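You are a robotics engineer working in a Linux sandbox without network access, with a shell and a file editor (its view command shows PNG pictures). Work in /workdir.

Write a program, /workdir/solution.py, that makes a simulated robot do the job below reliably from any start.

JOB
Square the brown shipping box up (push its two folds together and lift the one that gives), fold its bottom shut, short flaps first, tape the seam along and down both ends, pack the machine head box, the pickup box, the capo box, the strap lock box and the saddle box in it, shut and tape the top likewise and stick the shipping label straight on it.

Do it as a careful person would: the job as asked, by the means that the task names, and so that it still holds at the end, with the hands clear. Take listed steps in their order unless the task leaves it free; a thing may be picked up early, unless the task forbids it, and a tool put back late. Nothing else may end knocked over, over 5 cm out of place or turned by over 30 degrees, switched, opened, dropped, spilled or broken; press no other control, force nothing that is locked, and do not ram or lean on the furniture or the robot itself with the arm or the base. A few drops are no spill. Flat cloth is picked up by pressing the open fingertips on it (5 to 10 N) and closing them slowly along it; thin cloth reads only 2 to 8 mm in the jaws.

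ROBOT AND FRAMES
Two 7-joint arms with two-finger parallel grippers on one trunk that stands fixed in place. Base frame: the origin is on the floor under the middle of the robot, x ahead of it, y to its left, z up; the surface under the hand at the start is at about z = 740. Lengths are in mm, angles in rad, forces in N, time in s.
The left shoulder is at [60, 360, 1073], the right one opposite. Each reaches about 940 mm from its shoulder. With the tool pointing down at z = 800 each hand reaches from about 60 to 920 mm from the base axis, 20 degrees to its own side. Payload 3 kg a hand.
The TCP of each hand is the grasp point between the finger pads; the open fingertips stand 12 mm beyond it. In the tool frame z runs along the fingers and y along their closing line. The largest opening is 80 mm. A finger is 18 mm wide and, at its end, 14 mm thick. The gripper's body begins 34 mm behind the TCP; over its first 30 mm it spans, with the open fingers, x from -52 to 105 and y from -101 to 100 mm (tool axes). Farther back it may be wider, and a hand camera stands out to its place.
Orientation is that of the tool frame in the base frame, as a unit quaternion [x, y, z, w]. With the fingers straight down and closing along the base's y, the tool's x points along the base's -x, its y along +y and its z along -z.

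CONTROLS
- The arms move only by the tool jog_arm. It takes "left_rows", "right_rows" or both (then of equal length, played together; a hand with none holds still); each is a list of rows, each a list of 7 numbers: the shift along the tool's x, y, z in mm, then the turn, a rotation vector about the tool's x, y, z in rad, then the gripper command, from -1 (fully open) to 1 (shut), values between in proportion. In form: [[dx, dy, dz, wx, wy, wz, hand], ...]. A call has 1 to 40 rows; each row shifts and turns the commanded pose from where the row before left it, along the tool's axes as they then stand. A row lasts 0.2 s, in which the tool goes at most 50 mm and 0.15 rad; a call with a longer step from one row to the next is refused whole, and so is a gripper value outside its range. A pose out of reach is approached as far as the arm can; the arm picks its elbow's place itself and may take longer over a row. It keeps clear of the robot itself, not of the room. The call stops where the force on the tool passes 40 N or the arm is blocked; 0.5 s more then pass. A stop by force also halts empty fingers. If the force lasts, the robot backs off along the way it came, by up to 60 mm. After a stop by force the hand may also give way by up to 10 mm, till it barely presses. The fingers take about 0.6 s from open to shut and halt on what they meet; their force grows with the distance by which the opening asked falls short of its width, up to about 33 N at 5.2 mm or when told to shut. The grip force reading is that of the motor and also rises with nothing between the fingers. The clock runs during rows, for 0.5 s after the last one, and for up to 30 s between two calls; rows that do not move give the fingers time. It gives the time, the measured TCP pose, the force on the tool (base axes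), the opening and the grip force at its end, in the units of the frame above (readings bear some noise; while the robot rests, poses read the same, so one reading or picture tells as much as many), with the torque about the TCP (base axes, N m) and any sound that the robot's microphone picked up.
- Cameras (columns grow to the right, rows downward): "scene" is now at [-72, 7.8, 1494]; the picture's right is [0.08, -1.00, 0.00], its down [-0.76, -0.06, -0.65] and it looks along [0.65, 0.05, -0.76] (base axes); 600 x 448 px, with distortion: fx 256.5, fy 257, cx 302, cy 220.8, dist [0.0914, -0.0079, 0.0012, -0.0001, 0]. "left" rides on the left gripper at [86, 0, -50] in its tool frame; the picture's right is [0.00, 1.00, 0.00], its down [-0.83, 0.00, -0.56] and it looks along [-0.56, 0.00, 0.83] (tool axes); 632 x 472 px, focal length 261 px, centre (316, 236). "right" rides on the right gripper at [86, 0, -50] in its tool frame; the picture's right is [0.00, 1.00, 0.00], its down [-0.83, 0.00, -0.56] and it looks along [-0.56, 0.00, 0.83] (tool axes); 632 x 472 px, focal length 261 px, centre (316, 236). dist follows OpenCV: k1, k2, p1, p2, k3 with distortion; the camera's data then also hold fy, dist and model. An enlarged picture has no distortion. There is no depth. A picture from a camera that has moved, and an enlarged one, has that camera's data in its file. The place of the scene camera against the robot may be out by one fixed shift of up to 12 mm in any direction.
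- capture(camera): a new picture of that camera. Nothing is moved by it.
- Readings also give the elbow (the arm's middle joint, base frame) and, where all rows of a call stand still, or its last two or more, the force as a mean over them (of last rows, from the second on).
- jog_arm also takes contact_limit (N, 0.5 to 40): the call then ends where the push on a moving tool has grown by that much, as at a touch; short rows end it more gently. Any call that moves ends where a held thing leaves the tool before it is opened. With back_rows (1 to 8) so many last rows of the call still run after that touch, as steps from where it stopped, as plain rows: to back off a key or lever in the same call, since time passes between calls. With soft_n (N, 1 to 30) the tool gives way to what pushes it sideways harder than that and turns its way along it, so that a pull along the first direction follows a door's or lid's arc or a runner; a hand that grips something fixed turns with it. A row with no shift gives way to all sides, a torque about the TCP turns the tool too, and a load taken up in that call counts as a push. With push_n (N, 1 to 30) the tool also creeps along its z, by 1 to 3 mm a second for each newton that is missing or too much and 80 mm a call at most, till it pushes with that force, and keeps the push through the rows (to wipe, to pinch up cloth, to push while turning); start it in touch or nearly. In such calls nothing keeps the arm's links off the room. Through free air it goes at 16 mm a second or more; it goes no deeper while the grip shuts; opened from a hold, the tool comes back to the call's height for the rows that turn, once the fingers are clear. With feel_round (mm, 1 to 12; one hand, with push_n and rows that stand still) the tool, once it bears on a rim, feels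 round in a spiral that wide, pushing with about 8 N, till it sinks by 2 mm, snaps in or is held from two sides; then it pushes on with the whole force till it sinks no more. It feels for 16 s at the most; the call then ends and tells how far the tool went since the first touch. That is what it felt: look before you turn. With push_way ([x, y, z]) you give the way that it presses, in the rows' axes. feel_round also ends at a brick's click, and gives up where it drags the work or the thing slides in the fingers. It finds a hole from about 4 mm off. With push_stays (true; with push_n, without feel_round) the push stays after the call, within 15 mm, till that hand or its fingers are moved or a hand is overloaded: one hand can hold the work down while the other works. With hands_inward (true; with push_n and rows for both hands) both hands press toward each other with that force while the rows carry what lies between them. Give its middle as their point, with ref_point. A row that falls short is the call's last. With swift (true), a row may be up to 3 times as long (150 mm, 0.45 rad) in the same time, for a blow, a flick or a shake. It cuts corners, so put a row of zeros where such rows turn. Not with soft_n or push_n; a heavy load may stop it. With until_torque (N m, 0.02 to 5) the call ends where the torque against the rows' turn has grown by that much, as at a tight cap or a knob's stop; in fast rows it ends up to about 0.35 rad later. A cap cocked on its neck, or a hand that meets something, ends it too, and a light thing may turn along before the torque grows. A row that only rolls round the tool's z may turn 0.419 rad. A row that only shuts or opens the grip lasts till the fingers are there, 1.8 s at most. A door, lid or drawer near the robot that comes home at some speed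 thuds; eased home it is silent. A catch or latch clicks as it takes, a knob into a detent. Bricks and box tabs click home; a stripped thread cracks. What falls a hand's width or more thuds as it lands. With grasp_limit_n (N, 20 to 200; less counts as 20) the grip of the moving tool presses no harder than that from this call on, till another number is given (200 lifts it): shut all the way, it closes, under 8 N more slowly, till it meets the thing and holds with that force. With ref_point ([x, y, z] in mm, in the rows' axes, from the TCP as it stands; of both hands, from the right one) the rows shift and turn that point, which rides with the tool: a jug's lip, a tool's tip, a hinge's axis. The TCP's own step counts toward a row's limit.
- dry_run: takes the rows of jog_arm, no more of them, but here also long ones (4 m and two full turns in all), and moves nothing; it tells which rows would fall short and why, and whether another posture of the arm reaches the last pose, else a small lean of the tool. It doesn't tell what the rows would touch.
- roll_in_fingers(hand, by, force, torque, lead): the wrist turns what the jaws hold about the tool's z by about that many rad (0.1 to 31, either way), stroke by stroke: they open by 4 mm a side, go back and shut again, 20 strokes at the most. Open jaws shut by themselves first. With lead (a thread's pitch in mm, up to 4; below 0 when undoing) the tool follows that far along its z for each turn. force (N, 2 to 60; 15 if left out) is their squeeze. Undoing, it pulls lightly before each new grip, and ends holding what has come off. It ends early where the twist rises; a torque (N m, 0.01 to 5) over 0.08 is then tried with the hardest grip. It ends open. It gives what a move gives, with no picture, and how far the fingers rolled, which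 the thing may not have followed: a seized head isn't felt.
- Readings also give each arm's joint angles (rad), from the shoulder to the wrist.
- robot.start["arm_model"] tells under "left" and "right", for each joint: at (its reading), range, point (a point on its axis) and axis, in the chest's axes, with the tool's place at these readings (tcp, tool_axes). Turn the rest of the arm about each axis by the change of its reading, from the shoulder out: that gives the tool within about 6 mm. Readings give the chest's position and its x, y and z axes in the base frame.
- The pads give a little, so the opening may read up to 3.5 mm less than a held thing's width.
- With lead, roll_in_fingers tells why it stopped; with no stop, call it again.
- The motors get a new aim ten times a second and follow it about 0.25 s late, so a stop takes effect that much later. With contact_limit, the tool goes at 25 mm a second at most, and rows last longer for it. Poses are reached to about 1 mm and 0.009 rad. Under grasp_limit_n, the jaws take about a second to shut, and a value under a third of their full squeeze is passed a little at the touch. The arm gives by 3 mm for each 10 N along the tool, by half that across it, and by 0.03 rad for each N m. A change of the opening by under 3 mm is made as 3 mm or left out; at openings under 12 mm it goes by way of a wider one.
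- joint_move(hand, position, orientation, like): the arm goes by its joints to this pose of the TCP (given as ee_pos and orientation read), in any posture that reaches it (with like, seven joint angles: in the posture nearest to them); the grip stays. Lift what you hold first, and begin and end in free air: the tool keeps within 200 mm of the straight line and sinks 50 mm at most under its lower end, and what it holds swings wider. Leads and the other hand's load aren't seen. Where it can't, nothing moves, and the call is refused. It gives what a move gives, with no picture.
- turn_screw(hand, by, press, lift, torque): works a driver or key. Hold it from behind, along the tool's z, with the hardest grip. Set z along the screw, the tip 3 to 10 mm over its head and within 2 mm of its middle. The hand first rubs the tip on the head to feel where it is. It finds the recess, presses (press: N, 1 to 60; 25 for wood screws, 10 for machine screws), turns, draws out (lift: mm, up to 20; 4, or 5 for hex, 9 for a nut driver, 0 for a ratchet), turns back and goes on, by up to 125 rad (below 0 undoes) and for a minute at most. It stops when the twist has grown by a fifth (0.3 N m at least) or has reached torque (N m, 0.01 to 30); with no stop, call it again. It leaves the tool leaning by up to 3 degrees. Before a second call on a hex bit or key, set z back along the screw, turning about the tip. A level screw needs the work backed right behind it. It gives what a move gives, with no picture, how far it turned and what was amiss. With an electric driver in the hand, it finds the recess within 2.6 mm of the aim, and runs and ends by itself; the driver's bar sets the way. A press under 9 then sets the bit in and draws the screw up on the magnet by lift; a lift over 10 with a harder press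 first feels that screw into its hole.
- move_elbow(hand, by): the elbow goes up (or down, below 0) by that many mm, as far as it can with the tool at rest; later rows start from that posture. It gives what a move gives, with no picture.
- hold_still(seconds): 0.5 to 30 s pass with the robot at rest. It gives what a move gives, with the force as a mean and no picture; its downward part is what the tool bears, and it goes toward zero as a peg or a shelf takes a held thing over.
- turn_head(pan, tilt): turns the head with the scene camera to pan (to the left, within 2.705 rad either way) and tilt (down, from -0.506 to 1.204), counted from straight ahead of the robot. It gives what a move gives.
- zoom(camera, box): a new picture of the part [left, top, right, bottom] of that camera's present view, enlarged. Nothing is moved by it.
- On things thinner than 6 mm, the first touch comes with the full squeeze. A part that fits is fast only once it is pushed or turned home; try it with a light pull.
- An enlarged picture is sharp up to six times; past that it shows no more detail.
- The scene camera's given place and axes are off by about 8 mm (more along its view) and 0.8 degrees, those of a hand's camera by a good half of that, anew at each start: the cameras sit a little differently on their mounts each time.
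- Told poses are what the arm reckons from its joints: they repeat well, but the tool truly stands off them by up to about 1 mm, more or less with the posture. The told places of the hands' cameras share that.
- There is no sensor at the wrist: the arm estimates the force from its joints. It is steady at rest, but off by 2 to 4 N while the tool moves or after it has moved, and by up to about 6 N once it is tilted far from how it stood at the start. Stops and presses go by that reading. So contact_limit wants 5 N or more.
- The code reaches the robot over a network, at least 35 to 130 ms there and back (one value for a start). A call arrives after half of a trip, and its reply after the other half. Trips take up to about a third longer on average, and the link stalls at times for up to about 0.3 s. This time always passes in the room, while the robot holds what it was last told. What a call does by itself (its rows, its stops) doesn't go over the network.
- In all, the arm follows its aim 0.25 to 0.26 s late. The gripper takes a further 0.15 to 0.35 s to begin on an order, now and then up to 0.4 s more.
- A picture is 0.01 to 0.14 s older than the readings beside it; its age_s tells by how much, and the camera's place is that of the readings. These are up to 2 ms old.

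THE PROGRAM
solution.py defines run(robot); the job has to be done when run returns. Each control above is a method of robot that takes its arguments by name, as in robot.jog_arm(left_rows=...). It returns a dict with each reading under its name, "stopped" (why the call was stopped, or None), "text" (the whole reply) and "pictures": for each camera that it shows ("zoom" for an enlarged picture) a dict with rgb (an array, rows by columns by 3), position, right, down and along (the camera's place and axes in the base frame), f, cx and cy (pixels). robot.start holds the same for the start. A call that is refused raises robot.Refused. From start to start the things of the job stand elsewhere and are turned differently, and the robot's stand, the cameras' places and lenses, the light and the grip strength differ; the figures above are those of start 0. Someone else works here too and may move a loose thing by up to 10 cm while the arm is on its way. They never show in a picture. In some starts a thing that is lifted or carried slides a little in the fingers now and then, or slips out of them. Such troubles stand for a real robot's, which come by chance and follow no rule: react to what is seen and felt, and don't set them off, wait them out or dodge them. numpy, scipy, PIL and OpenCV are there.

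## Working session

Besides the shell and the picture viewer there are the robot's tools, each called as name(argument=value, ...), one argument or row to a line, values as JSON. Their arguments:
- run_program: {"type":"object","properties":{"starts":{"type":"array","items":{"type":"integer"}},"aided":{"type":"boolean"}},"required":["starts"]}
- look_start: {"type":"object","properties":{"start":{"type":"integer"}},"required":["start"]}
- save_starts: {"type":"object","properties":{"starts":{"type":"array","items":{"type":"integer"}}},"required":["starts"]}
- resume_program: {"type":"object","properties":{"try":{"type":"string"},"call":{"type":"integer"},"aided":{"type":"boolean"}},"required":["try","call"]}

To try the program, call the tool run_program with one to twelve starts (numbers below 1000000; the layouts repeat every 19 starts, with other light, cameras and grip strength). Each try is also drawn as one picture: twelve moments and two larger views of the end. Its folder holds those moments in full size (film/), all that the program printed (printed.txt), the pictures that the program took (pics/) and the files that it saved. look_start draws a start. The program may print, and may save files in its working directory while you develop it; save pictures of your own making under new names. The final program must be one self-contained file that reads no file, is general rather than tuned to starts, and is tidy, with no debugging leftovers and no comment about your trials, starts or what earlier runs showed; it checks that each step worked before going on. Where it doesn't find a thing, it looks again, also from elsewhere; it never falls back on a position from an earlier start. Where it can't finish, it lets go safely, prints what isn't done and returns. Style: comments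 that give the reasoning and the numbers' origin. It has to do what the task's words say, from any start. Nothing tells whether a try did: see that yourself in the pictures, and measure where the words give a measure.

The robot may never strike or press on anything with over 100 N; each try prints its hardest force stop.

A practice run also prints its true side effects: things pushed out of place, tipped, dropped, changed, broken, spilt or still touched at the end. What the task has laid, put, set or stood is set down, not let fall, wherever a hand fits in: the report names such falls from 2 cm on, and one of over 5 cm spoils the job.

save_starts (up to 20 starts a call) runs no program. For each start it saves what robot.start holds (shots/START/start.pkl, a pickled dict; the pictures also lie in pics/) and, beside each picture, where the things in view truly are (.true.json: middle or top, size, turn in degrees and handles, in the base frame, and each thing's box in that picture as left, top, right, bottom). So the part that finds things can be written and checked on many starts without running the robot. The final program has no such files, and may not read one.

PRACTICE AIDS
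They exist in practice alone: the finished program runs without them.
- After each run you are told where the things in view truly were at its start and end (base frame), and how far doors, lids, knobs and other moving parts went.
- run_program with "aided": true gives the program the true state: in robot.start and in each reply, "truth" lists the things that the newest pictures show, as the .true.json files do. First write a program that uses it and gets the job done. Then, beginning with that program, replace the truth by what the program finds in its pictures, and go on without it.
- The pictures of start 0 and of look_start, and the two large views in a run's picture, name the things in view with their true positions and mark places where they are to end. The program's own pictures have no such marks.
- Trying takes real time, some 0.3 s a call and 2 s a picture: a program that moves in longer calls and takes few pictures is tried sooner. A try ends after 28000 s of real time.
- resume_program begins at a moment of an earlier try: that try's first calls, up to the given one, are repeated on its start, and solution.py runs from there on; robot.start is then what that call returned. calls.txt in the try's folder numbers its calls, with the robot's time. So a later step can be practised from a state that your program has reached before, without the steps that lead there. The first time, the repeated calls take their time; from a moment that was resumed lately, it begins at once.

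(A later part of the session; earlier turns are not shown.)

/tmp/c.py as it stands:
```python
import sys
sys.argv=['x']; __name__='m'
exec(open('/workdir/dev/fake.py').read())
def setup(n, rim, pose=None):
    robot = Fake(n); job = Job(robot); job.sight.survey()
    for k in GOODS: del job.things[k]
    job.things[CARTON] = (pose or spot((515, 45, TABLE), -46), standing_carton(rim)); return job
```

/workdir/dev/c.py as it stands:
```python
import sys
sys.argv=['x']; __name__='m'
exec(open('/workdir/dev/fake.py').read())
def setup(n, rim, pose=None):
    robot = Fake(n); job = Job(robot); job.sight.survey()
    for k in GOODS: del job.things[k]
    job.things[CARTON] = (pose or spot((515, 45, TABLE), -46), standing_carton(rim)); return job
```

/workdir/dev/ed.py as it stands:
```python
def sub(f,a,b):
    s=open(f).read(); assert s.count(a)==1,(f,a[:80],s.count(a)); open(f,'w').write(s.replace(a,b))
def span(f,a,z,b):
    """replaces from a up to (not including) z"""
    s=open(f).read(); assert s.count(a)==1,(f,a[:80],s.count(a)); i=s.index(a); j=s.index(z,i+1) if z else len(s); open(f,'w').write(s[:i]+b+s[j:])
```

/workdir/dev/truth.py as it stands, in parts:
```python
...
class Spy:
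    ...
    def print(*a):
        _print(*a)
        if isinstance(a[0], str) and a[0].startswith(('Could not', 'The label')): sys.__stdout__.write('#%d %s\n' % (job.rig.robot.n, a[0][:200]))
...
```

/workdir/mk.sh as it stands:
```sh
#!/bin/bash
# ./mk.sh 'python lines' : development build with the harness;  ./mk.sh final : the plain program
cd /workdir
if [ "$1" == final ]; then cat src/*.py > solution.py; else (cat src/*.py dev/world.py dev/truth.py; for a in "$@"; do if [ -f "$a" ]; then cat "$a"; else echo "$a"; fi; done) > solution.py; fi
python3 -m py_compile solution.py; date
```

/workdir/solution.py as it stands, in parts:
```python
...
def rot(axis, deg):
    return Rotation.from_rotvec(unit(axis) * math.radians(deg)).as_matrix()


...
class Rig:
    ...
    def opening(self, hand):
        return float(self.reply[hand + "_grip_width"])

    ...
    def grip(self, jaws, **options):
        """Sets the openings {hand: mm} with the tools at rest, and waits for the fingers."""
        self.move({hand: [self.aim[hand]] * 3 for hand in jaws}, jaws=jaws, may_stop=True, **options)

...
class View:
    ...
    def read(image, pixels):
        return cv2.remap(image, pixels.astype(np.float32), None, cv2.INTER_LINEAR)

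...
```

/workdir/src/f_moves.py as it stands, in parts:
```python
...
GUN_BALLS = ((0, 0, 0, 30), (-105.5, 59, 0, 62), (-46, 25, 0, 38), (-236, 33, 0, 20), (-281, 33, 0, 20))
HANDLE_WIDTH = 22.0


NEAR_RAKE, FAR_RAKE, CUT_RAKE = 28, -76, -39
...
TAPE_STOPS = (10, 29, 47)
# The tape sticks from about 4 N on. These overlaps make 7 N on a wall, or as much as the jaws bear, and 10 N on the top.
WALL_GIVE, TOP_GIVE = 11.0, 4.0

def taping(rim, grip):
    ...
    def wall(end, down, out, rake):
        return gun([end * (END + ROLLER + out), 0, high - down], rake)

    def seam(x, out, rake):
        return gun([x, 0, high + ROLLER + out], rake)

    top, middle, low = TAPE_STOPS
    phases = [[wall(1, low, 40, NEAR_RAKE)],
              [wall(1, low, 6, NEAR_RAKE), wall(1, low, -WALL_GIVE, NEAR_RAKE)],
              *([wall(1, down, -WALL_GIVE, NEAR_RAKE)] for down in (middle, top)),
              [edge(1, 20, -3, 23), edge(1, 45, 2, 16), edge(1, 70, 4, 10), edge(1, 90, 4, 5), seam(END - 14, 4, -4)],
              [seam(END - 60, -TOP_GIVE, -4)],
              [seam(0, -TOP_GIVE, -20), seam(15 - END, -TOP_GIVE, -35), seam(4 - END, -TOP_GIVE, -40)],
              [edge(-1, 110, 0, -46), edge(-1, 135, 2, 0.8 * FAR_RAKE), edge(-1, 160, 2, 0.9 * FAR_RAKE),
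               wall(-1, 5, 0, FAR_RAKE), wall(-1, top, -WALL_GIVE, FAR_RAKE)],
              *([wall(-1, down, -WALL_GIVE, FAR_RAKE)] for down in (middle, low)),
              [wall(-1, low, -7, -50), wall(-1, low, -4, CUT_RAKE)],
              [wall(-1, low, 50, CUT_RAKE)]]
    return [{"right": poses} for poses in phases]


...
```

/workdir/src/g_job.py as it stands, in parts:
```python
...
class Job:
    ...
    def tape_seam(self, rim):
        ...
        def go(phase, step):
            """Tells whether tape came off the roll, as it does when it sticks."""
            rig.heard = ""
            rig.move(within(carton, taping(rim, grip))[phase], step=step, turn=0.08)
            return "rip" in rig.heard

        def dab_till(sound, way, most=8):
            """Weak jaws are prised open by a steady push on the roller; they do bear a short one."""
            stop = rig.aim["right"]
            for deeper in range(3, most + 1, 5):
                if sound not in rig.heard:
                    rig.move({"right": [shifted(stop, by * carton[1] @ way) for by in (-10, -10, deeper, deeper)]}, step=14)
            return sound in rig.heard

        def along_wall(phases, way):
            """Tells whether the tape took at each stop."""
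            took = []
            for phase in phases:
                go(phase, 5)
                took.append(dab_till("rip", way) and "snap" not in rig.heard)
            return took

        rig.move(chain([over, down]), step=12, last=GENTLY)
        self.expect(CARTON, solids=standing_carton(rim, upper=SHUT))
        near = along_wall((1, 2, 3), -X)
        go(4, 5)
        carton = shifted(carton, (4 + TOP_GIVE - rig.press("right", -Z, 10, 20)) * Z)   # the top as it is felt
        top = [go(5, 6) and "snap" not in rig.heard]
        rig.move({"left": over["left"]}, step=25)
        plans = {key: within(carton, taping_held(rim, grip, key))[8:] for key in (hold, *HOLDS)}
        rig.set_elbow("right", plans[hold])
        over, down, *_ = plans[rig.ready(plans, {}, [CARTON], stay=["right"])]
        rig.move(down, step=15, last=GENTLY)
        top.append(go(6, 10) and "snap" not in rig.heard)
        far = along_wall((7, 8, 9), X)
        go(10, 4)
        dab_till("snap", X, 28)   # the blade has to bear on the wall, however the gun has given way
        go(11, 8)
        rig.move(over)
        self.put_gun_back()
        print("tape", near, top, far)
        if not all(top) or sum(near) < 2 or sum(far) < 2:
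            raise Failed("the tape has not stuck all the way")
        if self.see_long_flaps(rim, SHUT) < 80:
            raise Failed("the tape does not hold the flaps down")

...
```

```bash
cd /workdir; grep -h -B3 -A1 "snap" runs/08[46]*/trace.txt | cut -c1-190 | sed 's/l F[^|]*| //' | head -90
```

```text
   441 #224 go(8, 8)                           r F[-0.2  1.  -4.1] d[-1.3 -0.6  1.2] w22.5
   442 #225 move(over)                         l F[-0.6  1.  -1.8] d[ 0.4 -0.1  0.8] w80.0
   plan 0 1.5
   NOTE #228 joint_move ['heard: snap']
   467 #234 move(near, step=25)                r F[-1.9 -0.6 -5.1] d[ 0.4 -0.  -0.8] w22.1
--
   979 #512 feel(-X, 4.5, 6 + WALL_GIVE)       r F[-0.4  1.8 -3.3] d[ 0.2 -0.6 -0.3] w22.1
   980 #513 feel(-X, 4.5, 6 + WALL_GIVE)       r F[ 0.6  0.5 -3.6] d[ 0.6 -1.2  0.2] w22.1
   982 #514 feel(-X, 4.5, 6 + WALL_GIVE)       r F[ 2.3 -0.7 -3.5] d[ 1.3 -1.   0.6] w22.1
   NOTE #515 jog_arm ['heard: snap, rip']
   991 #516 laid = {"near end": go(2, 5)}      r F[-0.9  1.  -5.4] d[-0.2  0.2  0.2] w22.1
--
  1017 #529 laid["seam"] = go(4, 10)           r F[-0.8 -0.2  3.6] d[-1.2 -1.6  1.9] w22.1
   NOTE #530 jog_arm ['heard: rip']
  1024 #530 laid["far end"] = go(5, 5) | go(6, r F[-6.3  7.  -3.2] d[-3.8  1.4  1.5] w22.1
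   NOTE #531 jog_arm ['heard: rip, snap, rip']
  1028 #531 laid["far end"] = go(5, 5) | go(6, r F[-7.1  6.5 -3. ] d[-4.   1.8  1.3] w22.7
   NOTE #532 jog_arm ['heard: snap']
  1033 #532 go(7, 4)                           r F[-1.3  4.  -4.3] d[-1.2 -0.7  1.5] w22.5
--
   413 #196 laid["far end"] = go(5, 5) | go(6, r F[-8.4 10.  -3.5] d[-3.8 -0.2  1. ] w22.1
   NOTE #197 jog_arm ['heard: rip']
   416 #197 laid["far end"] = go(5, 5) | go(6, r F[-6.5  8.6 -4.3] d[-4.8  0.6  1.5] w22.4
   NOTE #198 jog_arm ['heard: snap']
   422 #198 go(7, 4)                           r F[-4.4  4.5 -5.5] d[-0.8 -1.2  0.4] w22.4
--
  1188 #619 feel(-X, 4.5, 6 + WALL_GIVE)       r F[ 0.7  3.1 -4.9] d[ 0.4 -0.7 -0.1] w22.1
   NOTE #620 jog_arm ['heard: rip']
  1189 #620 feel(-X, 4.5, 6 + WALL_GIVE)       r F[ 2.6  2.2 -4.3] d[ 0.9 -1.2  0.2] w22.1
   NOTE #621 jog_arm ['heard: snap, rip, rip']
  1199 #622 laid = {"near end": go(2, 5)}      r F[-0.4  4.3 -5.1] d[ 0.1  0.6 -0.7] w22.1
--
  1226 #633 laid["seam"] = go(4, 10)           r F[-0.8  3.5  3.3] d[-0.5 -0.5  0.9] w21.8
   NOTE #634 jog_arm ['heard: rip']
  1233 #634 laid["far end"] = go(5, 5) | go(6, r F[-7.4  9.2 -3.7] d[-4.4  1.7 -0.9] w22.1
   NOTE #635 jog_arm ['heard: rip, snap, rip']
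  1236 #635 laid["far end"] = go(5, 5) | go(6, r F[-8.6 10.5 -2.3] d[-5.2  1.7 -0.8] w22.4
   NOTE #636 jog_arm ['heard: snap']
  1243 #636 go(7, 4)                           r F[-5.4  6.6 -4.8] d[-1.1 -0.3 -0.5] w22.4
--
   390 #201 laid["far end"] = go(5, 5) | go(6, r F[-5.8  5.1 -4.1] d[-3.8  0.7  0.5] w22.1
   NOTE #202 jog_arm ['heard: rip']
   393 #202 laid["far end"] = go(5, 5) | go(6, r F[-8.4  6.8 -2.9] d[-5.   1.2  1.6] w22.1
   NOTE #203 jog_arm ['heard: snap']
   398 #203 go(7, 4)                           r F[-3.3  1.8 -5.8] d[-1.3 -0.7  1. ] w22.1
--
  1000 #524 feel(-X, 4.5, 6 + WALL_GIVE)       r F[ 2.1 -3.6 -4.4] d[ 2.1 -2.3  0.2] w22.1
  1000 #524 laid = {"near end": go(2, 5)}      r F[ 2.1 -3.6 -4.4] d[ 2.1 -2.3  0.2] w22.1
Could not tape its top: the right arm would meet a joint's limit.
   NOTE #525 jog_arm ['heard: snap, rip']
  1001 #525 self.move({hand: [shifted(self.aim r F[ 0.3 -2.3 -6.9] d[ 1.7 -1.6  0.3] w22.1
--
  1005 #528 self.grip({hand: min(80, self.open r F[-1.6  0.5 -6. ] d[ 0.2 -0.9  0.6] w22.1
  1006 #529 self.move({hand: [shifted(self.aim r F[-1.6  1.6 -5.4] d[ 0.5 -0.9  0.5] w22.1
   plan 0 1.5
   NOTE #532 joint_move ['heard: snap']
  1018 #533 move(near, step=25)                r F[-1.2  0.5 -3.9] d[ 0.4 -0.2 -1. ] w22.1
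--
  1088 #576 self.grip({hand: min(80, self.open r F[-2.   0.5 -5.1] d[ 0.7  0.1 -0.1] w22.1
  1090 #577 self.move({hand: [shifted(self.aim r F[-2.   0.2 -4.7] d[ 0.3  0.  -0.2] w22.1
   plan 0 1.5
   NOTE #580 joint_move ['heard: snap']
  1101 #581 move(near, step=25)                r F[-0.1  0.  -5.3] d[-0.3  0.5 -0.3] w22.1
--
  1167 #620 feel(-X, 4.5, 6 + WALL_GIVE)       r F[ 2.1 -2.4 -4.7] d[ 2.  -2.   0.2] w22.1
  1167 #620 laid = {"near end": go(2, 5)}      r F[ 2.1 -2.4 -4.7] d[ 2.  -2.   0.2] w22.1
Could not tape its top: the right arm would meet a joint's limit.
   NOTE #621 jog_arm ['heard: snap, rip']
  1168 #621 self.move({hand: [shifted(self.aim r F[ 0.1 -2.1 -7. ] d[ 1.5 -1.8  0.1] w22.1
--
  1172 #624 self.grip({hand: min(80, self.open l F[ 0.4  2.1 13.8] d[0.6 0.9 5.3] w79.0
  1174 #625 self.move({hand: [shifted(self.aim l F[ 0.7 -0.6 -0.9] d[ 0.4 -0.  -0.1] w79.8
   plan 0 1.5
   NOTE #628 joint_move ['heard: snap']
  1186 #629 move(near, step=25)                r F[-2.   2.6 -4.6] d[-0.7  0.3 -0.7] w22.1
--
   NOTE #213 jog_arm ['heard: rip']
   405 #213 self.move({hand: [shifted(self.aim r F[ 1.5  2.5 -8.6] d[-0.4 -0.7  0.3] w22.0
   plan 0 1.5
   NOTE #216 joint_move ['heard: snap']
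   REFUSED joint_move it found no way there; nothing moved
--
   551 #280 laid["far end"] = go(5, 5) | go(6, r F[-0.7  8.1 -6.7] d[-2.3  1.2  0.6] w22.0
   NOTE #281 jog_arm ['heard: rip']
   554 #281 laid["far end"] = go(5, 5) | go(6, r F[-3.3 10.2 -6. ] d[-3.9  2.9  0.7] w22.1
   NOTE #282 jog_arm ['heard: snap']
   559 #282 go(7, 4)                           r F[-1.3  5.  -8.4] d[-0.1  0.4  0.5] w22.1
--
  1145 #594 laid["seam"] = go(4, 10)           r F[ 4.1  2.9 -2. ] d[-0.2 -0.5  1.4] w21.8
   NOTE #595 jog_arm ['heard: rip']
```

View /tmp/m.png

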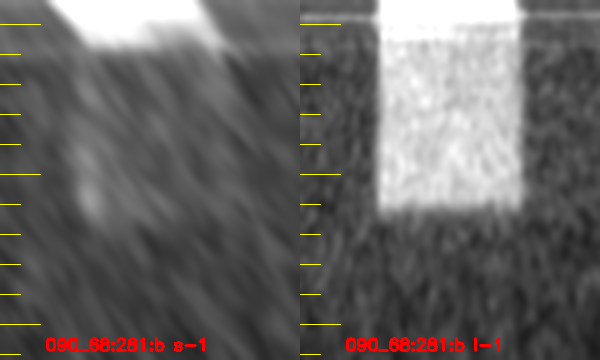

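```bash
cd /workdir; sed -n '/def held/,/^    def [a-z]*(/p' src/e_sight.py | head -50
```

```text
    def held(self, name, hand, solids, grip):
        """The hand's pose in the frame of the thing it holds, which may have slid or turned between the pads."""
        tool, own = self.rig.pose(hand), moved(solids, inverse(grip))
        model = Model(name, tool, lambda: own, free=IN_HAND)
        self.fit(self.views(corners(tool, own)), model, (16, 8, 5, 3))
        return compose(grip, compose(inverse(model.pose()), tool)) if model.share() > SEEN else grip

    def survey(self):
```

```bash
cd /workdir; PYTHONPATH=dev python3 - <<'EOF'
from ed import *
sub('src/g_job.py', '''        go(10, 4)
        dab_till("snap", X, 28)   # the blade has to bear on the wall, however the gun has given way''', '''        grip = (grip[0], rot(Z, PRISING * max(0, rig.opening("right") - seated)) @ grip[1])
        go(10, 4)
        dab_till("snap", X, 13)   # the blade has to bear on the wall''')
sub('src/g_job.py', '''        near = along_wall((1, 2, 3), -X)''', '''        seated, near = rig.opening("right"), along_wall((1, 2, 3), -X)''')
sub('src/f_moves.py', '''HANDLE_WIDTH = 22.0
''', '''HANDLE_WIDTH = 22.0
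PRISING = 3.6   # degrees that the handle has turned for each mm by which it prises the jaws open: the pads bear over 15 mm
''')
sub('src/f_moves.py', '''# The tape sticks from about 4 N on. These overlaps make 7 N on a wall, or as much as the jaws bear, and 10 N on the top.
WALL_GIVE, TOP_GIVE = 11.0, 4.0''', '''# The tape sticks from about 4 N on. These overlaps make 7 N on a wall, or as much as the jaws bear, and 10 N on the top.
NEAR_GIVE, TOP_GIVE, FAR_GIVE = 11.0, 4.0, 8.0''')
s=open('src/f_moves.py').read()
s=s.replace('-WALL_GIVE, NEAR_RAKE','-NEAR_GIVE, NEAR_RAKE').replace('-WALL_GIVE, FAR_RAKE','-FAR_GIVE, FAR_RAKE')
open('src/f_moves.py','w').write(s)
EOF
grep -n WALL_GIVE src/* dev/*.py; ./mk.sh 'FROM=((86,68),6)' 'UNTIL=6'; python3 -m pyflakes solution.py 2>/dev/null | head
```

```text
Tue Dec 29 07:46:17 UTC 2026
```

resume_program(
  try="runs/086_start68",
  call=186,
  aided=true,
)

```text
start 68: the program ran to its end; ended at 461 s after 89 calls; force stops 0; side effects: none; picture: runs/091_start68/film.png
truly, at the start (base frame, mm): brown shipping box middle [418.0, 205.0, 742.0], turned -65.0 degrees; machine head box middle [504.0, 436.0, 759.0], turned -84.0 degrees; brown shipping box inside top [378.0, 186.0, 829.0], turned -65.0 degrees; pickup box middle [370.0, 399.0, 758.0], turned 35.0 degrees; capo box middle [705.0, 399.0, 754.0], turned 84.0 degrees; strap lock box middle [655.0, 276.0, 755.0], turned -50.0 degrees; saddle box middle [691.0, -63.0, 752.0], turned 75.0 degrees; shipping label middle [489.0, -379.0, 815.0], turned -111.0 degrees; brown shipping box back top flap middle [577.0, 90.0, 752.0], turned to 0.0 degrees (shut 90.0, open 0.0); brown shipping box back wall middle [492.0, 49.0, 752.0],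 turned to 178.0 degrees (shut 90.0, open 0.0); brown shipping box left wall middle [406.0, 231.0, 749.0], turned to 2.0 degrees (shut 90.0, open 0.0); brown shipping box back bottom flap middle [407.0, 9.0, 752.0], turned to 0.0 degrees (shut 90.0, open 0.0); shipping box leaflet middle [868.0, 75.0, 873.0], turned -97.0 degrees; brown shipping box left bottom flap middle [324.0, 192.0, 749.0], turned to 0.0 degrees (shut 90.0, open 0.0); brown shipping box left top flap middle [488.0, 270.0, 749.0], turned to 0.0 degrees (shut 90.0, open 0.0); red tape gun middle [516.0, -208.0, 769.0], turned 5.0 degrees
truly, at the end (base frame, mm): brown shipping box middle [455.0, -21.0, 877.0], turned -46.0 degrees; machine head box middle [504.0, 436.0, 759.0], turned -84.0 degrees; brown shipping box inside top [517.0, 41.0, 922.0], turned -46.0 degrees; pickup box middle [370.0, 399.0, 758.0], turned 35.0 degrees; capo box middle [705.0, 399.0, 754.0], turned 84.0 degrees; strap lock box middle [655.0, 276.0, 755.0], turned -50.0 degrees; saddle box middle [604.0, 399.0, 752.0], turned -78.0 degrees; shipping label middle [489.0, -379.0, 815.0], turned -111.0 degrees; red tape gun middle [480.0, -210.0, 769.0], turned 4.0 degrees; label feeder middle [513.0, -388.0, 777.0], turned -111.0 degrees; brown shipping box front top flap middle [455.0, -20.0, 783.0], turned to 1.0 degrees (shut 90.0, open 0.0); brown shipping box front bottom flap middle [486.0, 10.0, 928.0], turned to 90.2 degrees (shut 90.0, open 0.0); brown shipping box right wall middle [600.0, -43.0, 877.0], turned to 89.6 degrees (shut 90.0, open 0.0); brown shipping box right bottom flap middle [569.0, -12.0, 924.0], turned to 90.0 degrees (shut 90.0, open 0.0); brown shipping box right top flap middle [599.0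, -43.0, 787.0], turned to 0.5 degrees (shut 90.0, open 0.0); brown shipping box back bottom flap middle [550.0, 71.0, 928.0], turned to 90.2 degrees (shut 90.0, open 0.0)
truly, parts that move: brown shipping box back top flap turns from 90 (shut) to 0 (open) degrees: 0 at the start, 0 to 0 on the way, 0 at the end; brown shipping box back wall turns from 90 (shut) to 0 (open) degrees: 178 at the start, 90.4 to 178 on the way, 90.4 at the end; brown shipping box left wall turns from 90 (shut) to 0 (open) degrees: 2 at the start, 2 to 89.6 on the way, 89.6 at the end; brown shipping box back bottom flap turns from 90 (shut) to 0 (open) degrees: 0 at the start, 0 to 90.3 on the way, 90.2 at the end; brown shipping box left bottom flap turns from 90 (shut) to 0 (open) degrees: 0 at the start, 0 to 90 on the way, 90 at the end; brown shipping box left top flap turns from 90 (shut) to 0 (open) degrees: 0 at the start, -0.6 to 0 on the way, -0.6 at the end; brown shipping box right bottom flap turns from 90 (shut) to 0 (open) degrees: 87.4 at the start, 87.4 to 90 on the way, 90 at the end; brown shipping box right wall turns from 90 (shut) to 0 (open) degrees: 89.2 at the start, 89.2 to 89.6 on the way, 89.6 at the end
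```

```bash
cd /workdir; cut -c1-190 runs/091_start68/trace.txt | sed -n '/held #/,$p' | sed 's/l F[^|]*| //' | grep -v "carton = " | head -60; python3 dev/ends.py 091_68:$(ls runs/091_start68/look_* | tail -1 | sed 's/.*look_0*//;s/.pkl//'):b
```

```text
   held #237 tape gun shift [-0.4 -0.  -3.3] turn [-0.   0.7  0. ] ERR [-2.2  0.3  0. ]
   380 #238 move(chain([over, down]), step=12, r F[0.5 1.8 1.1] d[-0.1 -0.1  0.1] T0.16 w22.1
   NOTE #239 jog_arm ['heard: rip']
   383 #239 seated, near = opening("right"), a r F[ 4.7 -1.   1.7] d[ 1.4 -2.1  0.4] T-0.57 w22.6
   384 #240 seated, near = opening("right"), a r F[ 2.2  0.8 -1. ] d[ 0.6 -2.   0. ] T-0.53 w22.6
   NOTE #241 jog_arm ['heard: rip']
   386 #241 move({"right": [shifted(stop, by * r F[ 3.4 -2.  -0.1] d[ 1.  -2.7  1. ] T-0.60 w22.9
   387 #242 seated, near = opening("right"), a r F[ 1.3  1.1 -0.4] d[ 0.2 -1.6  0.2] T-0.34 w22.9
   NOTE #243 jog_arm ['heard: rip']
   389 #243 move({"right": [shifted(stop, by * r F[ 2.9 -1.7  1.4] d[ 0.4 -2.4  0.7] T-0.53 w23.1
   395 #244 go(4, 5)                           r F[0.5 0.9 0.1] d[-1.3 -0.6  0.1] T0.40 w22.1
   NOTE #246 jog_arm ['heard: rip']
   NOTE #248 jog_arm ['heard: rip']
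   401 #248 top = [go(5, 6) and "snap" not in  r F[ 1.7 -0.5 11.6] d[-0.4 -1.2  4.2] T0.38 w22.1
   402 #249 move({"left": over["left"]}, step= r F[ 0.5 -0.8 11.7] d[-0.2 -1.1  4.1] T0.46 w22.1
   plan (0, 55) 0.4
   410 #253 move(down, step=15, last=GENTLY)   r F[0.5 0.6 9.7] d[-0.9 -0.9  4.1] T0.37 w22.1
   NOTE #254 jog_arm ['heard: rip, rip, rip, rip, rip']
   417 #254 top.append(go(6, 10) and "snap" no r F[-0.1 -0.1  4.8] d[-0.2 -0.3  0.9] T-0.06 w22.1
   NOTE #255 jog_arm ['heard: rip']
   424 #255 far = along_wall((7, 8, 9), X)     r F[-4.3  5.7 -1. ] d[-2.5  0.9  1. ] T1.12 w23.1
   NOTE #256 jog_arm ['heard: rip']
   426 #256 far = along_wall((7, 8, 9), X)     r F[-3.9  3.8  2.2] d[-2.1  1.8  0.7] T1.16 w23.1
   427 #257 far = along_wall((7, 8, 9), X)     r F[-4.1  4.3  1.2] d[-2.7  1.2  0.6] T1.12 w23.1
   429 #258 move({"right": [shifted(stop, by * r F[-3.3  5.  -0.1] d[-3.6  1.3  0.6] T1.14 w23.1
   430 #259 move({"right": [shifted(stop, by * r F[-3.5  3.8  0.1] d[-3.2  1.1  0.8] T1.27 w24.2
   NOTE #260 jog_arm ['heard: snap']
   437 #260 go(10, 4)                          r F[ 0.8  3.4 -0.5] d[-0.5  0.5  0.5] T0.83 w25.2
   439 #261 go(11, 8)                          r F[ 0.4  0.5 -1.1] d[0.5 0.2 0.2] T0.66 w25.2
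   440 #262 move(over)                         l F[-1.  -1.8  0.4] d[-0.4 -0.2  0. ] T-0.35 w80.1
   plan 0 0.9
   454 #269 move(near, step=25)                r F[-0.7 -0.1 -4.7] d[-0.7 -0.3 -0.6] T0.20 w22.1
   456 #270 move(down, step=8)                 r F[-0.1  1.2  3.7] d[-0.  -0.1  1.4] T0.08 w22.1
   458 #271 grip({"right": 50})                r F[1.3 1.  3.3] d[-0.1 -0.2  2. ] T0.10 w49.9
   460 #272 move(away, step=25)                r F[ 0.1  0.3 -0.1] d[-0.5 -0.2 -0.2] T0.08 w49.9
tape [True, True, True] [True, True] [True, True, False]
   look #274 carton sl share 0.87 of 2388 moved [ 2.7 -0.2] -0.0 [91.  90.4] ERR [ 1.4 -0.2] -0.3 BOX [455.0, -21.0, 877.0] y-46.0 t90 bbf:90.2 fbf:90.2 rbf:90 rw:89.6 2s
      peek #275 end BOX [455.0, -21.0, 877.0] y-46.0 t90 bbf:90.2 fbf:90.2 rbf:90 rw:89.6
```

View /tmp/m.png

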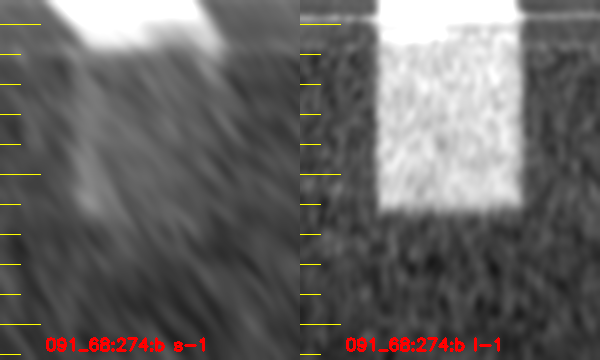

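```bash
cd /workdir; PYTHONPATH=dev python3 - <<'EOF'
from ed import *
sub('src/g_job.py', '''        print("tape", near, top, far)
''', '')
EOF
for p in "61 307" "61 435" "70 423"; do set -- $p; echo "=== $p"; grep -n -B9 -A12 "Could not" runs/086_start$1/trace.txt | awk -v c=$2 'BEGIN{RS="--\n"} $0 ~ "#"c" " {print}' | cut -c1-170 | sed 's/^[0-9]*[-:]//' ; done | head -90
```

```text
=== 61 307
   456 #285 move(away)                         l F[0.3 0.3 0.2] d[-0.4 -0.1  0.2] w40.4 | r F[ 0.6 -0.2  0.2] d[-0.4 -1.  -0.1] w40.4
   look #288 carton slr share 0.88 of 1924 moved [-0.3 -0.7] -0.2 [90.5] ERR [-0.1  0.8] 0.2 BOX [452.0, -16.0, 792.0] y134.0 t90 lbf:89.9 lw:89.7 rbf:89.9 rw:89.7 4s
== step 9 at call 288, clock 456, real 924: pack the machine head box
   plan ('left', 1, 0, 0) 1.1
   475 #302 key = self.ready({key: within(befo l F[-0.1 -0.5 -0.3] d[-0.4  0.5  0.4] w80.0
   look #304 machine head box sl share 0.84 of 690 moved [-0.7 -1.4] 0.3  ERR [ 0.4 -0.4] -0.2  2s
   477 #305 move(chain([over, near]))          l F[0.8 0.7 0. ] d[-0.5  0.2  0.1] w80.0
   479 #306 move(down, contact_limit=8)        l F[0.9 0.4 1. ] d[-0.3  0.1 -0.2] w80.0
   482 #307 in_line = take({hand: width}, 20)  l F[0.1 0.8 0.4] d[-0.3  0.1 -0.2] w0.0
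Could not pack the machine head box: the machine head box is not in the fingers.
   484 #308 self.grip({hand: min(80, self.open l F[0.  0.6 0.4] d[-0.3  0.1 -0.2] w20.0
   485 #309 self.move({hand: [shifted(self.aim l F[-0.2  0.1 -0.6] d[-0.3  0.3  0.5] w20.0
   look #315 machine head box s share 0.80 of 324 moved [98.5 -6.7] -0.6  ERR [ 0.1 -1.4] 0.4  1s
   plan ('left', -1, 0, 33) 1.0
   530 #323 key = self.ready({key: within(befo l F[1.2 0.6 0.8] d[-0.1 -0.3  0.4] w80.0
   look #325 machine head box sl share 0.68 of 660 moved [-0.9 -1.3] 0.1  ERR [ 1.  -0.1] 0.3  4s
   533 #326 move(chain([over, near]))          l F[0.2 1.1 0.6] d[-0.2 -0.4  0. ] w80.0
   534 #327 move(down, contact_limit=8)        l F[0.7 0.3 0.9] d[-0.5 -0.3  0.2] w80.0
   537 #328 in_line = take({hand: width}, 20)  l F[1.3 0.4 4. ] d[-0.  -0.1  0.7] w58.0
   538 #329 move(lift, step=25)                l F[ 0.2  0.9 -2.8] d[-0.8  0.2  0.3] w50.2
   plan 0 0.6
   550 #333 move(near, step=25)                l F[ 0.4  0.1 -1.9] d[ 0.1  0.6 -0.1] w49.9

=== 61 435
   694 #427 key = self.ready({key: within(befo l F[ 1.1  0.9 -0.9] d[-0.1 -0.1  0.1] w72.0
   look #430 strap lock box slr share 0.92 of 228 moved [-0.6 -0.6] 0.3  ERR [ 0.3 -0.3] -0.4  3s
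   697 #431 move(chain([over, near]))          l F[ 1.8  0.9 -0.1] d[-0.2  0.4 -0.2] w72.0
   699 #432 move(down, contact_limit=8)        l F[ 0.2 -0.6  0.8] d[ 0.2  0.1 -0.6] w72.0
   701 #433 in_line = take({hand: width}, 20)  l F[ 0.4 -0.7  0.7] d[ 0.3  0.3 -0.1] w41.0
   702 #434 move(lift, step=25)                l F[ 1.   0.5 -0.9] d[-0.2  0.   0.2] w41.0
   plan (1, 0) 0.8
   NOTE #435 joint_move ['heard: thud', 'stopped (left hand): the held thing left the tool; the commanded pose is now the measured one']
   posture off by 0.14
Could not pack the strap lock box: stopped (left hand): the held thing left the tool; the commanded pose is now the measured one.
   plan 0 1.5
   715 #439 move(near, step=25)                l F[1.3 0.6 0.3] d[ 0.6 -0.1  0.3] w0.0
   718 #440 move(down, step=4, contact_limit=6 l F[ 1.4 -0.2  0. ] d[ 0.2 -0.1 -0.7] w0.0
   720 #441 grip({hand: GOODS[name][1] + 24})  l F[ 1.6 -0.2  0.1] d[ 0.2 -0.1 -0.6] w65.6
   721 #442 move(lift, step=25)                l F[-0.6  0.1 -0.7] d[ 0.  -0.3 -0.8] w65.6
   plan ('left', 1, 0, 0) 1.5
   738 #452 key = self.ready({key: within(befo l F[1.1 0.6 0.3] d[ 0.5  0.2 -0.3] w71.6
   look #454 strap lock box UNSEEN ['scene', 'left']
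   look #458 strap lock box s share 0.91 of 204 moved [15.4 -7.5] 19.7  no truth  1s
   plan ('left', 1, -30, -20) 0.8
   look #463 strap lock box slr share 0.96 of 438 moved [ 1.8 -0.4] 4.0  no truth  3s
   762 #464 move(chain([over, near]))          l F[1.2 0.7 0.1] d[0.  0.3 0.4] w71.6

=== 70 423
   674 #408 grip({hand: width + 10})           l F[1.1 0.7 1.7] d[0. 0. 0.] w49.9
   676 #409 move(away, step=25)                l F[2.  0.  0.2] d[-0.4  0.5 -0.2] w49.9
== step 12 at call 409, clock 676, real 1411: pack the strap lock box
   plan ('left', 1, 0, 0) 1.1
   685 #417 key = self.ready({key: within(befo l F[ 0.5 -0.5  1. ] d[ 0.  -0.4  0.2] w71.8
   look #420 strap lock box slr share 0.83 of 612 moved [-1.7  0. ] 0.3  ERR [ 1.  -0.8] -0.0  3s
   687 #421 move(chain([over, near]))          l F[ 1.8 -0.6  0.9] d[0.  0.5 0. ] w71.8
   689 #422 move(down, contact_limit=8)        l F[ 0.3 -0.7  1.3] d[-0.3 -0.3  0.3] w71.8
   692 #423 in_line = take({hand: width}, 20)  l F[ 0.5 -0.9  1.1] d[-0.4 -0.2 -0.1] w0.0
Could not pack the strap lock box: the strap lock box is not in the fingers.
   693 #424 self.grip({hand: min(80, self.open l F[ 0.3 -1.   0.9] d[-0.4 -0.2 -0.1] w19.9
   694 #425 self.move({hand: [shifted(self.aim l F[ 1.  -0.3  0. ] d[-0.4  0.3 -0.4] w19.9
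   look #431 strap lock box s share 0.92 of 288 moved [ 29.9 -81.5] 2.1  ERR [-0.6 -0.3] -0.1  1s
   plan ('left', 1, 0, 0) 1.5
   710 #436 key = self.ready({key: within(befo l F[ 0.2 -0.5  0.5] d[0.1 0.4 0. ] w72.5
   look #439 strap lock box slr share 0.94 of 522 moved [-2. -0.] -0.2  ERR [ 1.4 -0.3] 0.1  3s
   712 #440 move(chain([over, near]))          l F[ 1.3 -0.5  0.8] d[-0.  -0.3  0.6] w72.5
   714 #441 move(down, contact_limit=8)        l F[ 1.1 -0.3  1.4] d[ 0.1 -0.5  0. ] w72.5
   717 #442 in_line = take({hand: width}, 20)  l F[ 1.5 -0.3  1.3] d[ 0.1 -0.5  0.1] w40.9
   718 #443 move(lift, step=25)                l F[ 1.2 -0.3  0.3] d[ 0.2 -0.2 -0.1] w40.9
   plan (1, 0) 0.8
   look #449 carton slr share 0.96 of 2067 moved [0.1 0. ] -0.0  ERR [0.5 0.1] -0.2 BOX [442.0, -10.0, 792.0] y134.0 t90 bbf:90.1 fbf:90.1 lbf:89.9 lw:89.8 rw:89.8 4s
```

```bash
cd /workdir; grep -B8 -A22 "Could not" runs/086_start64/trace.txt | cut -c1-190
```

```text
   plan (1,) 1.5
   look #569 carton slr share 0.79 of 2144 moved [-0.8  0.7] -0.1  ERR [-0.6 -1.4] -0.4 BOX [453.0, -17.0, 792.0] y134.0 t90 btf:90.2 fbf:90 ftf:90.2 ltf:90 lw:89.8 rtf:90 rw:89.8 8s
   928 #570 move(chain([over, near]), step=15) r F[1.3 1.8 1.6] d[ 0.4  0.2 -0.1] w0.4
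   933 #571 move(laid, step=4, turn=0.05)      r F[ 0.2  3.7 -0.3] d[0.3 0.9 0.1] w0.4
   plan 40 0.1
   posture off by 0.16
   943 #577 _, pin, leave, away = plans[ready( l F[ 0.6  0.1 -1. ] d[0.2 0.1 0.3] w49.6
   943 #577 move(pin, step=15, last=GENTLY)    l F[ 0.6  0.1 -1. ] d[0.2 0.1 0.3] w49.6
Could not lay the label on it: the left arm would touch the wall, the bench or the head.
   944 #578 self.move({hand: [shifted(self.aim r F[ 0.9  2.1 -0.6] d[ 0.6 -0.1 -0.2] w0.4
   946 #579 self.grip({hand: min(80, self.open l F[ 0.8 -0.2 -1.3] d[ 0.2 -0.   0.3] w69.6
   NOTE #580 jog_arm ['the left forearm leant on something, up to 36 N', 'stopped in row 3 (left hand): the arm was blocked; the commanded pose is now the measured one']
   947 #580 self.move({hand: [shifted(self.aim l F[ 0.  -0.9  0.1] d[0. 0. 0.] w69.6
   NOTE #581 jog_arm ['the left forearm leant on something, up to 7 N']
   948 #581 self.move({hand: [shifted(self.aim l F[-0.7  0.8  0.6] d[ 0.3 -0.3 -0.5] w69.6
   plan (1,) 1.5
   look #593 carton slr share 0.79 of 2550 moved [19.6 -0.5] -0.0  ERR [-1.2 -1.3] 0.6 BOX [467.0, -32.0, 792.0] y135.0 t90 btf:90.1 fbf:90 ftf:90.1 ltf:89.9 lw:89.8 rtf:89.9 rw:89.8 7s
   plan (1,) 1.5
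   look #597 carton slr share 0.76 of 2619 moved [-0.  0.] 0.1  ERR [-1.1 -1.3] 0.5 BOX [467.0, -32.0, 792.0] y135.0 t90 btf:90.1 fbf:90 ftf:90.1 ltf:89.9 lw:89.8 rtf:89.9 rw:89.8 6s
   975 #598 move(chain([over, near]), step=15) r F[2.1 0.9 1.4] d[ 0.8 -0.4  0.8] w0.4
   980 #599 move(laid, step=4, turn=0.05)      r F[0.6 0.1 0.1] d[0.2 0.4 0. ] w0.4
   plan 50 1.2
   988 #604 _, pin, leave, away = plans[ready( l F[ 0.3 -0.5 -0.1] d[0.3 0.4 0.3] w49.6
   991 #605 move(pin, step=15, last=GENTLY)    l F[-0.8 -1.   6. ] d[0.1 0.1 2. ] w49.7
   992 #606 grip({"right": 20})                l F[-0.7 -0.9  5.6] d[-0.  -0.   1.9] w49.6 | r F[1.7 1.4 0.1] d[0.4 0.4 0.3] w20.4
   997 #607 move(leave, step=6)                l F[-0.8 -0.7  6.3] d[-0.  -0.   1.9] w49.6 | r F[ 0.4  2.  -0.6] d[-0.2  0.1 -0.6] w20.4
   998 #608 move(away, step=20)                l F[ 1.4 -2.2 -1.2] d[0.1 0.2 0.8] w49.6
== step 17 at call 608, clock 998, real 2157: press the label down
   plan (1,) 1.5
  1008 #615 key = self.ready({key: within(befo r F[0.7 1.9 1. ] d[0.  0.3 0.7] w40.4
   look #618 carton slr share 0.93 of 1970 moved [-0.  -0.7] 0.2  ERR [-1.1 -0.6] 0.3 BOX [467.0, -32.0, 792.0] y135.0 t90 bbf:90 btf:90.1 fbf:90 ftf:90.1 ltf:89.8 rtf:89.8 rw:89.8 3s
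```

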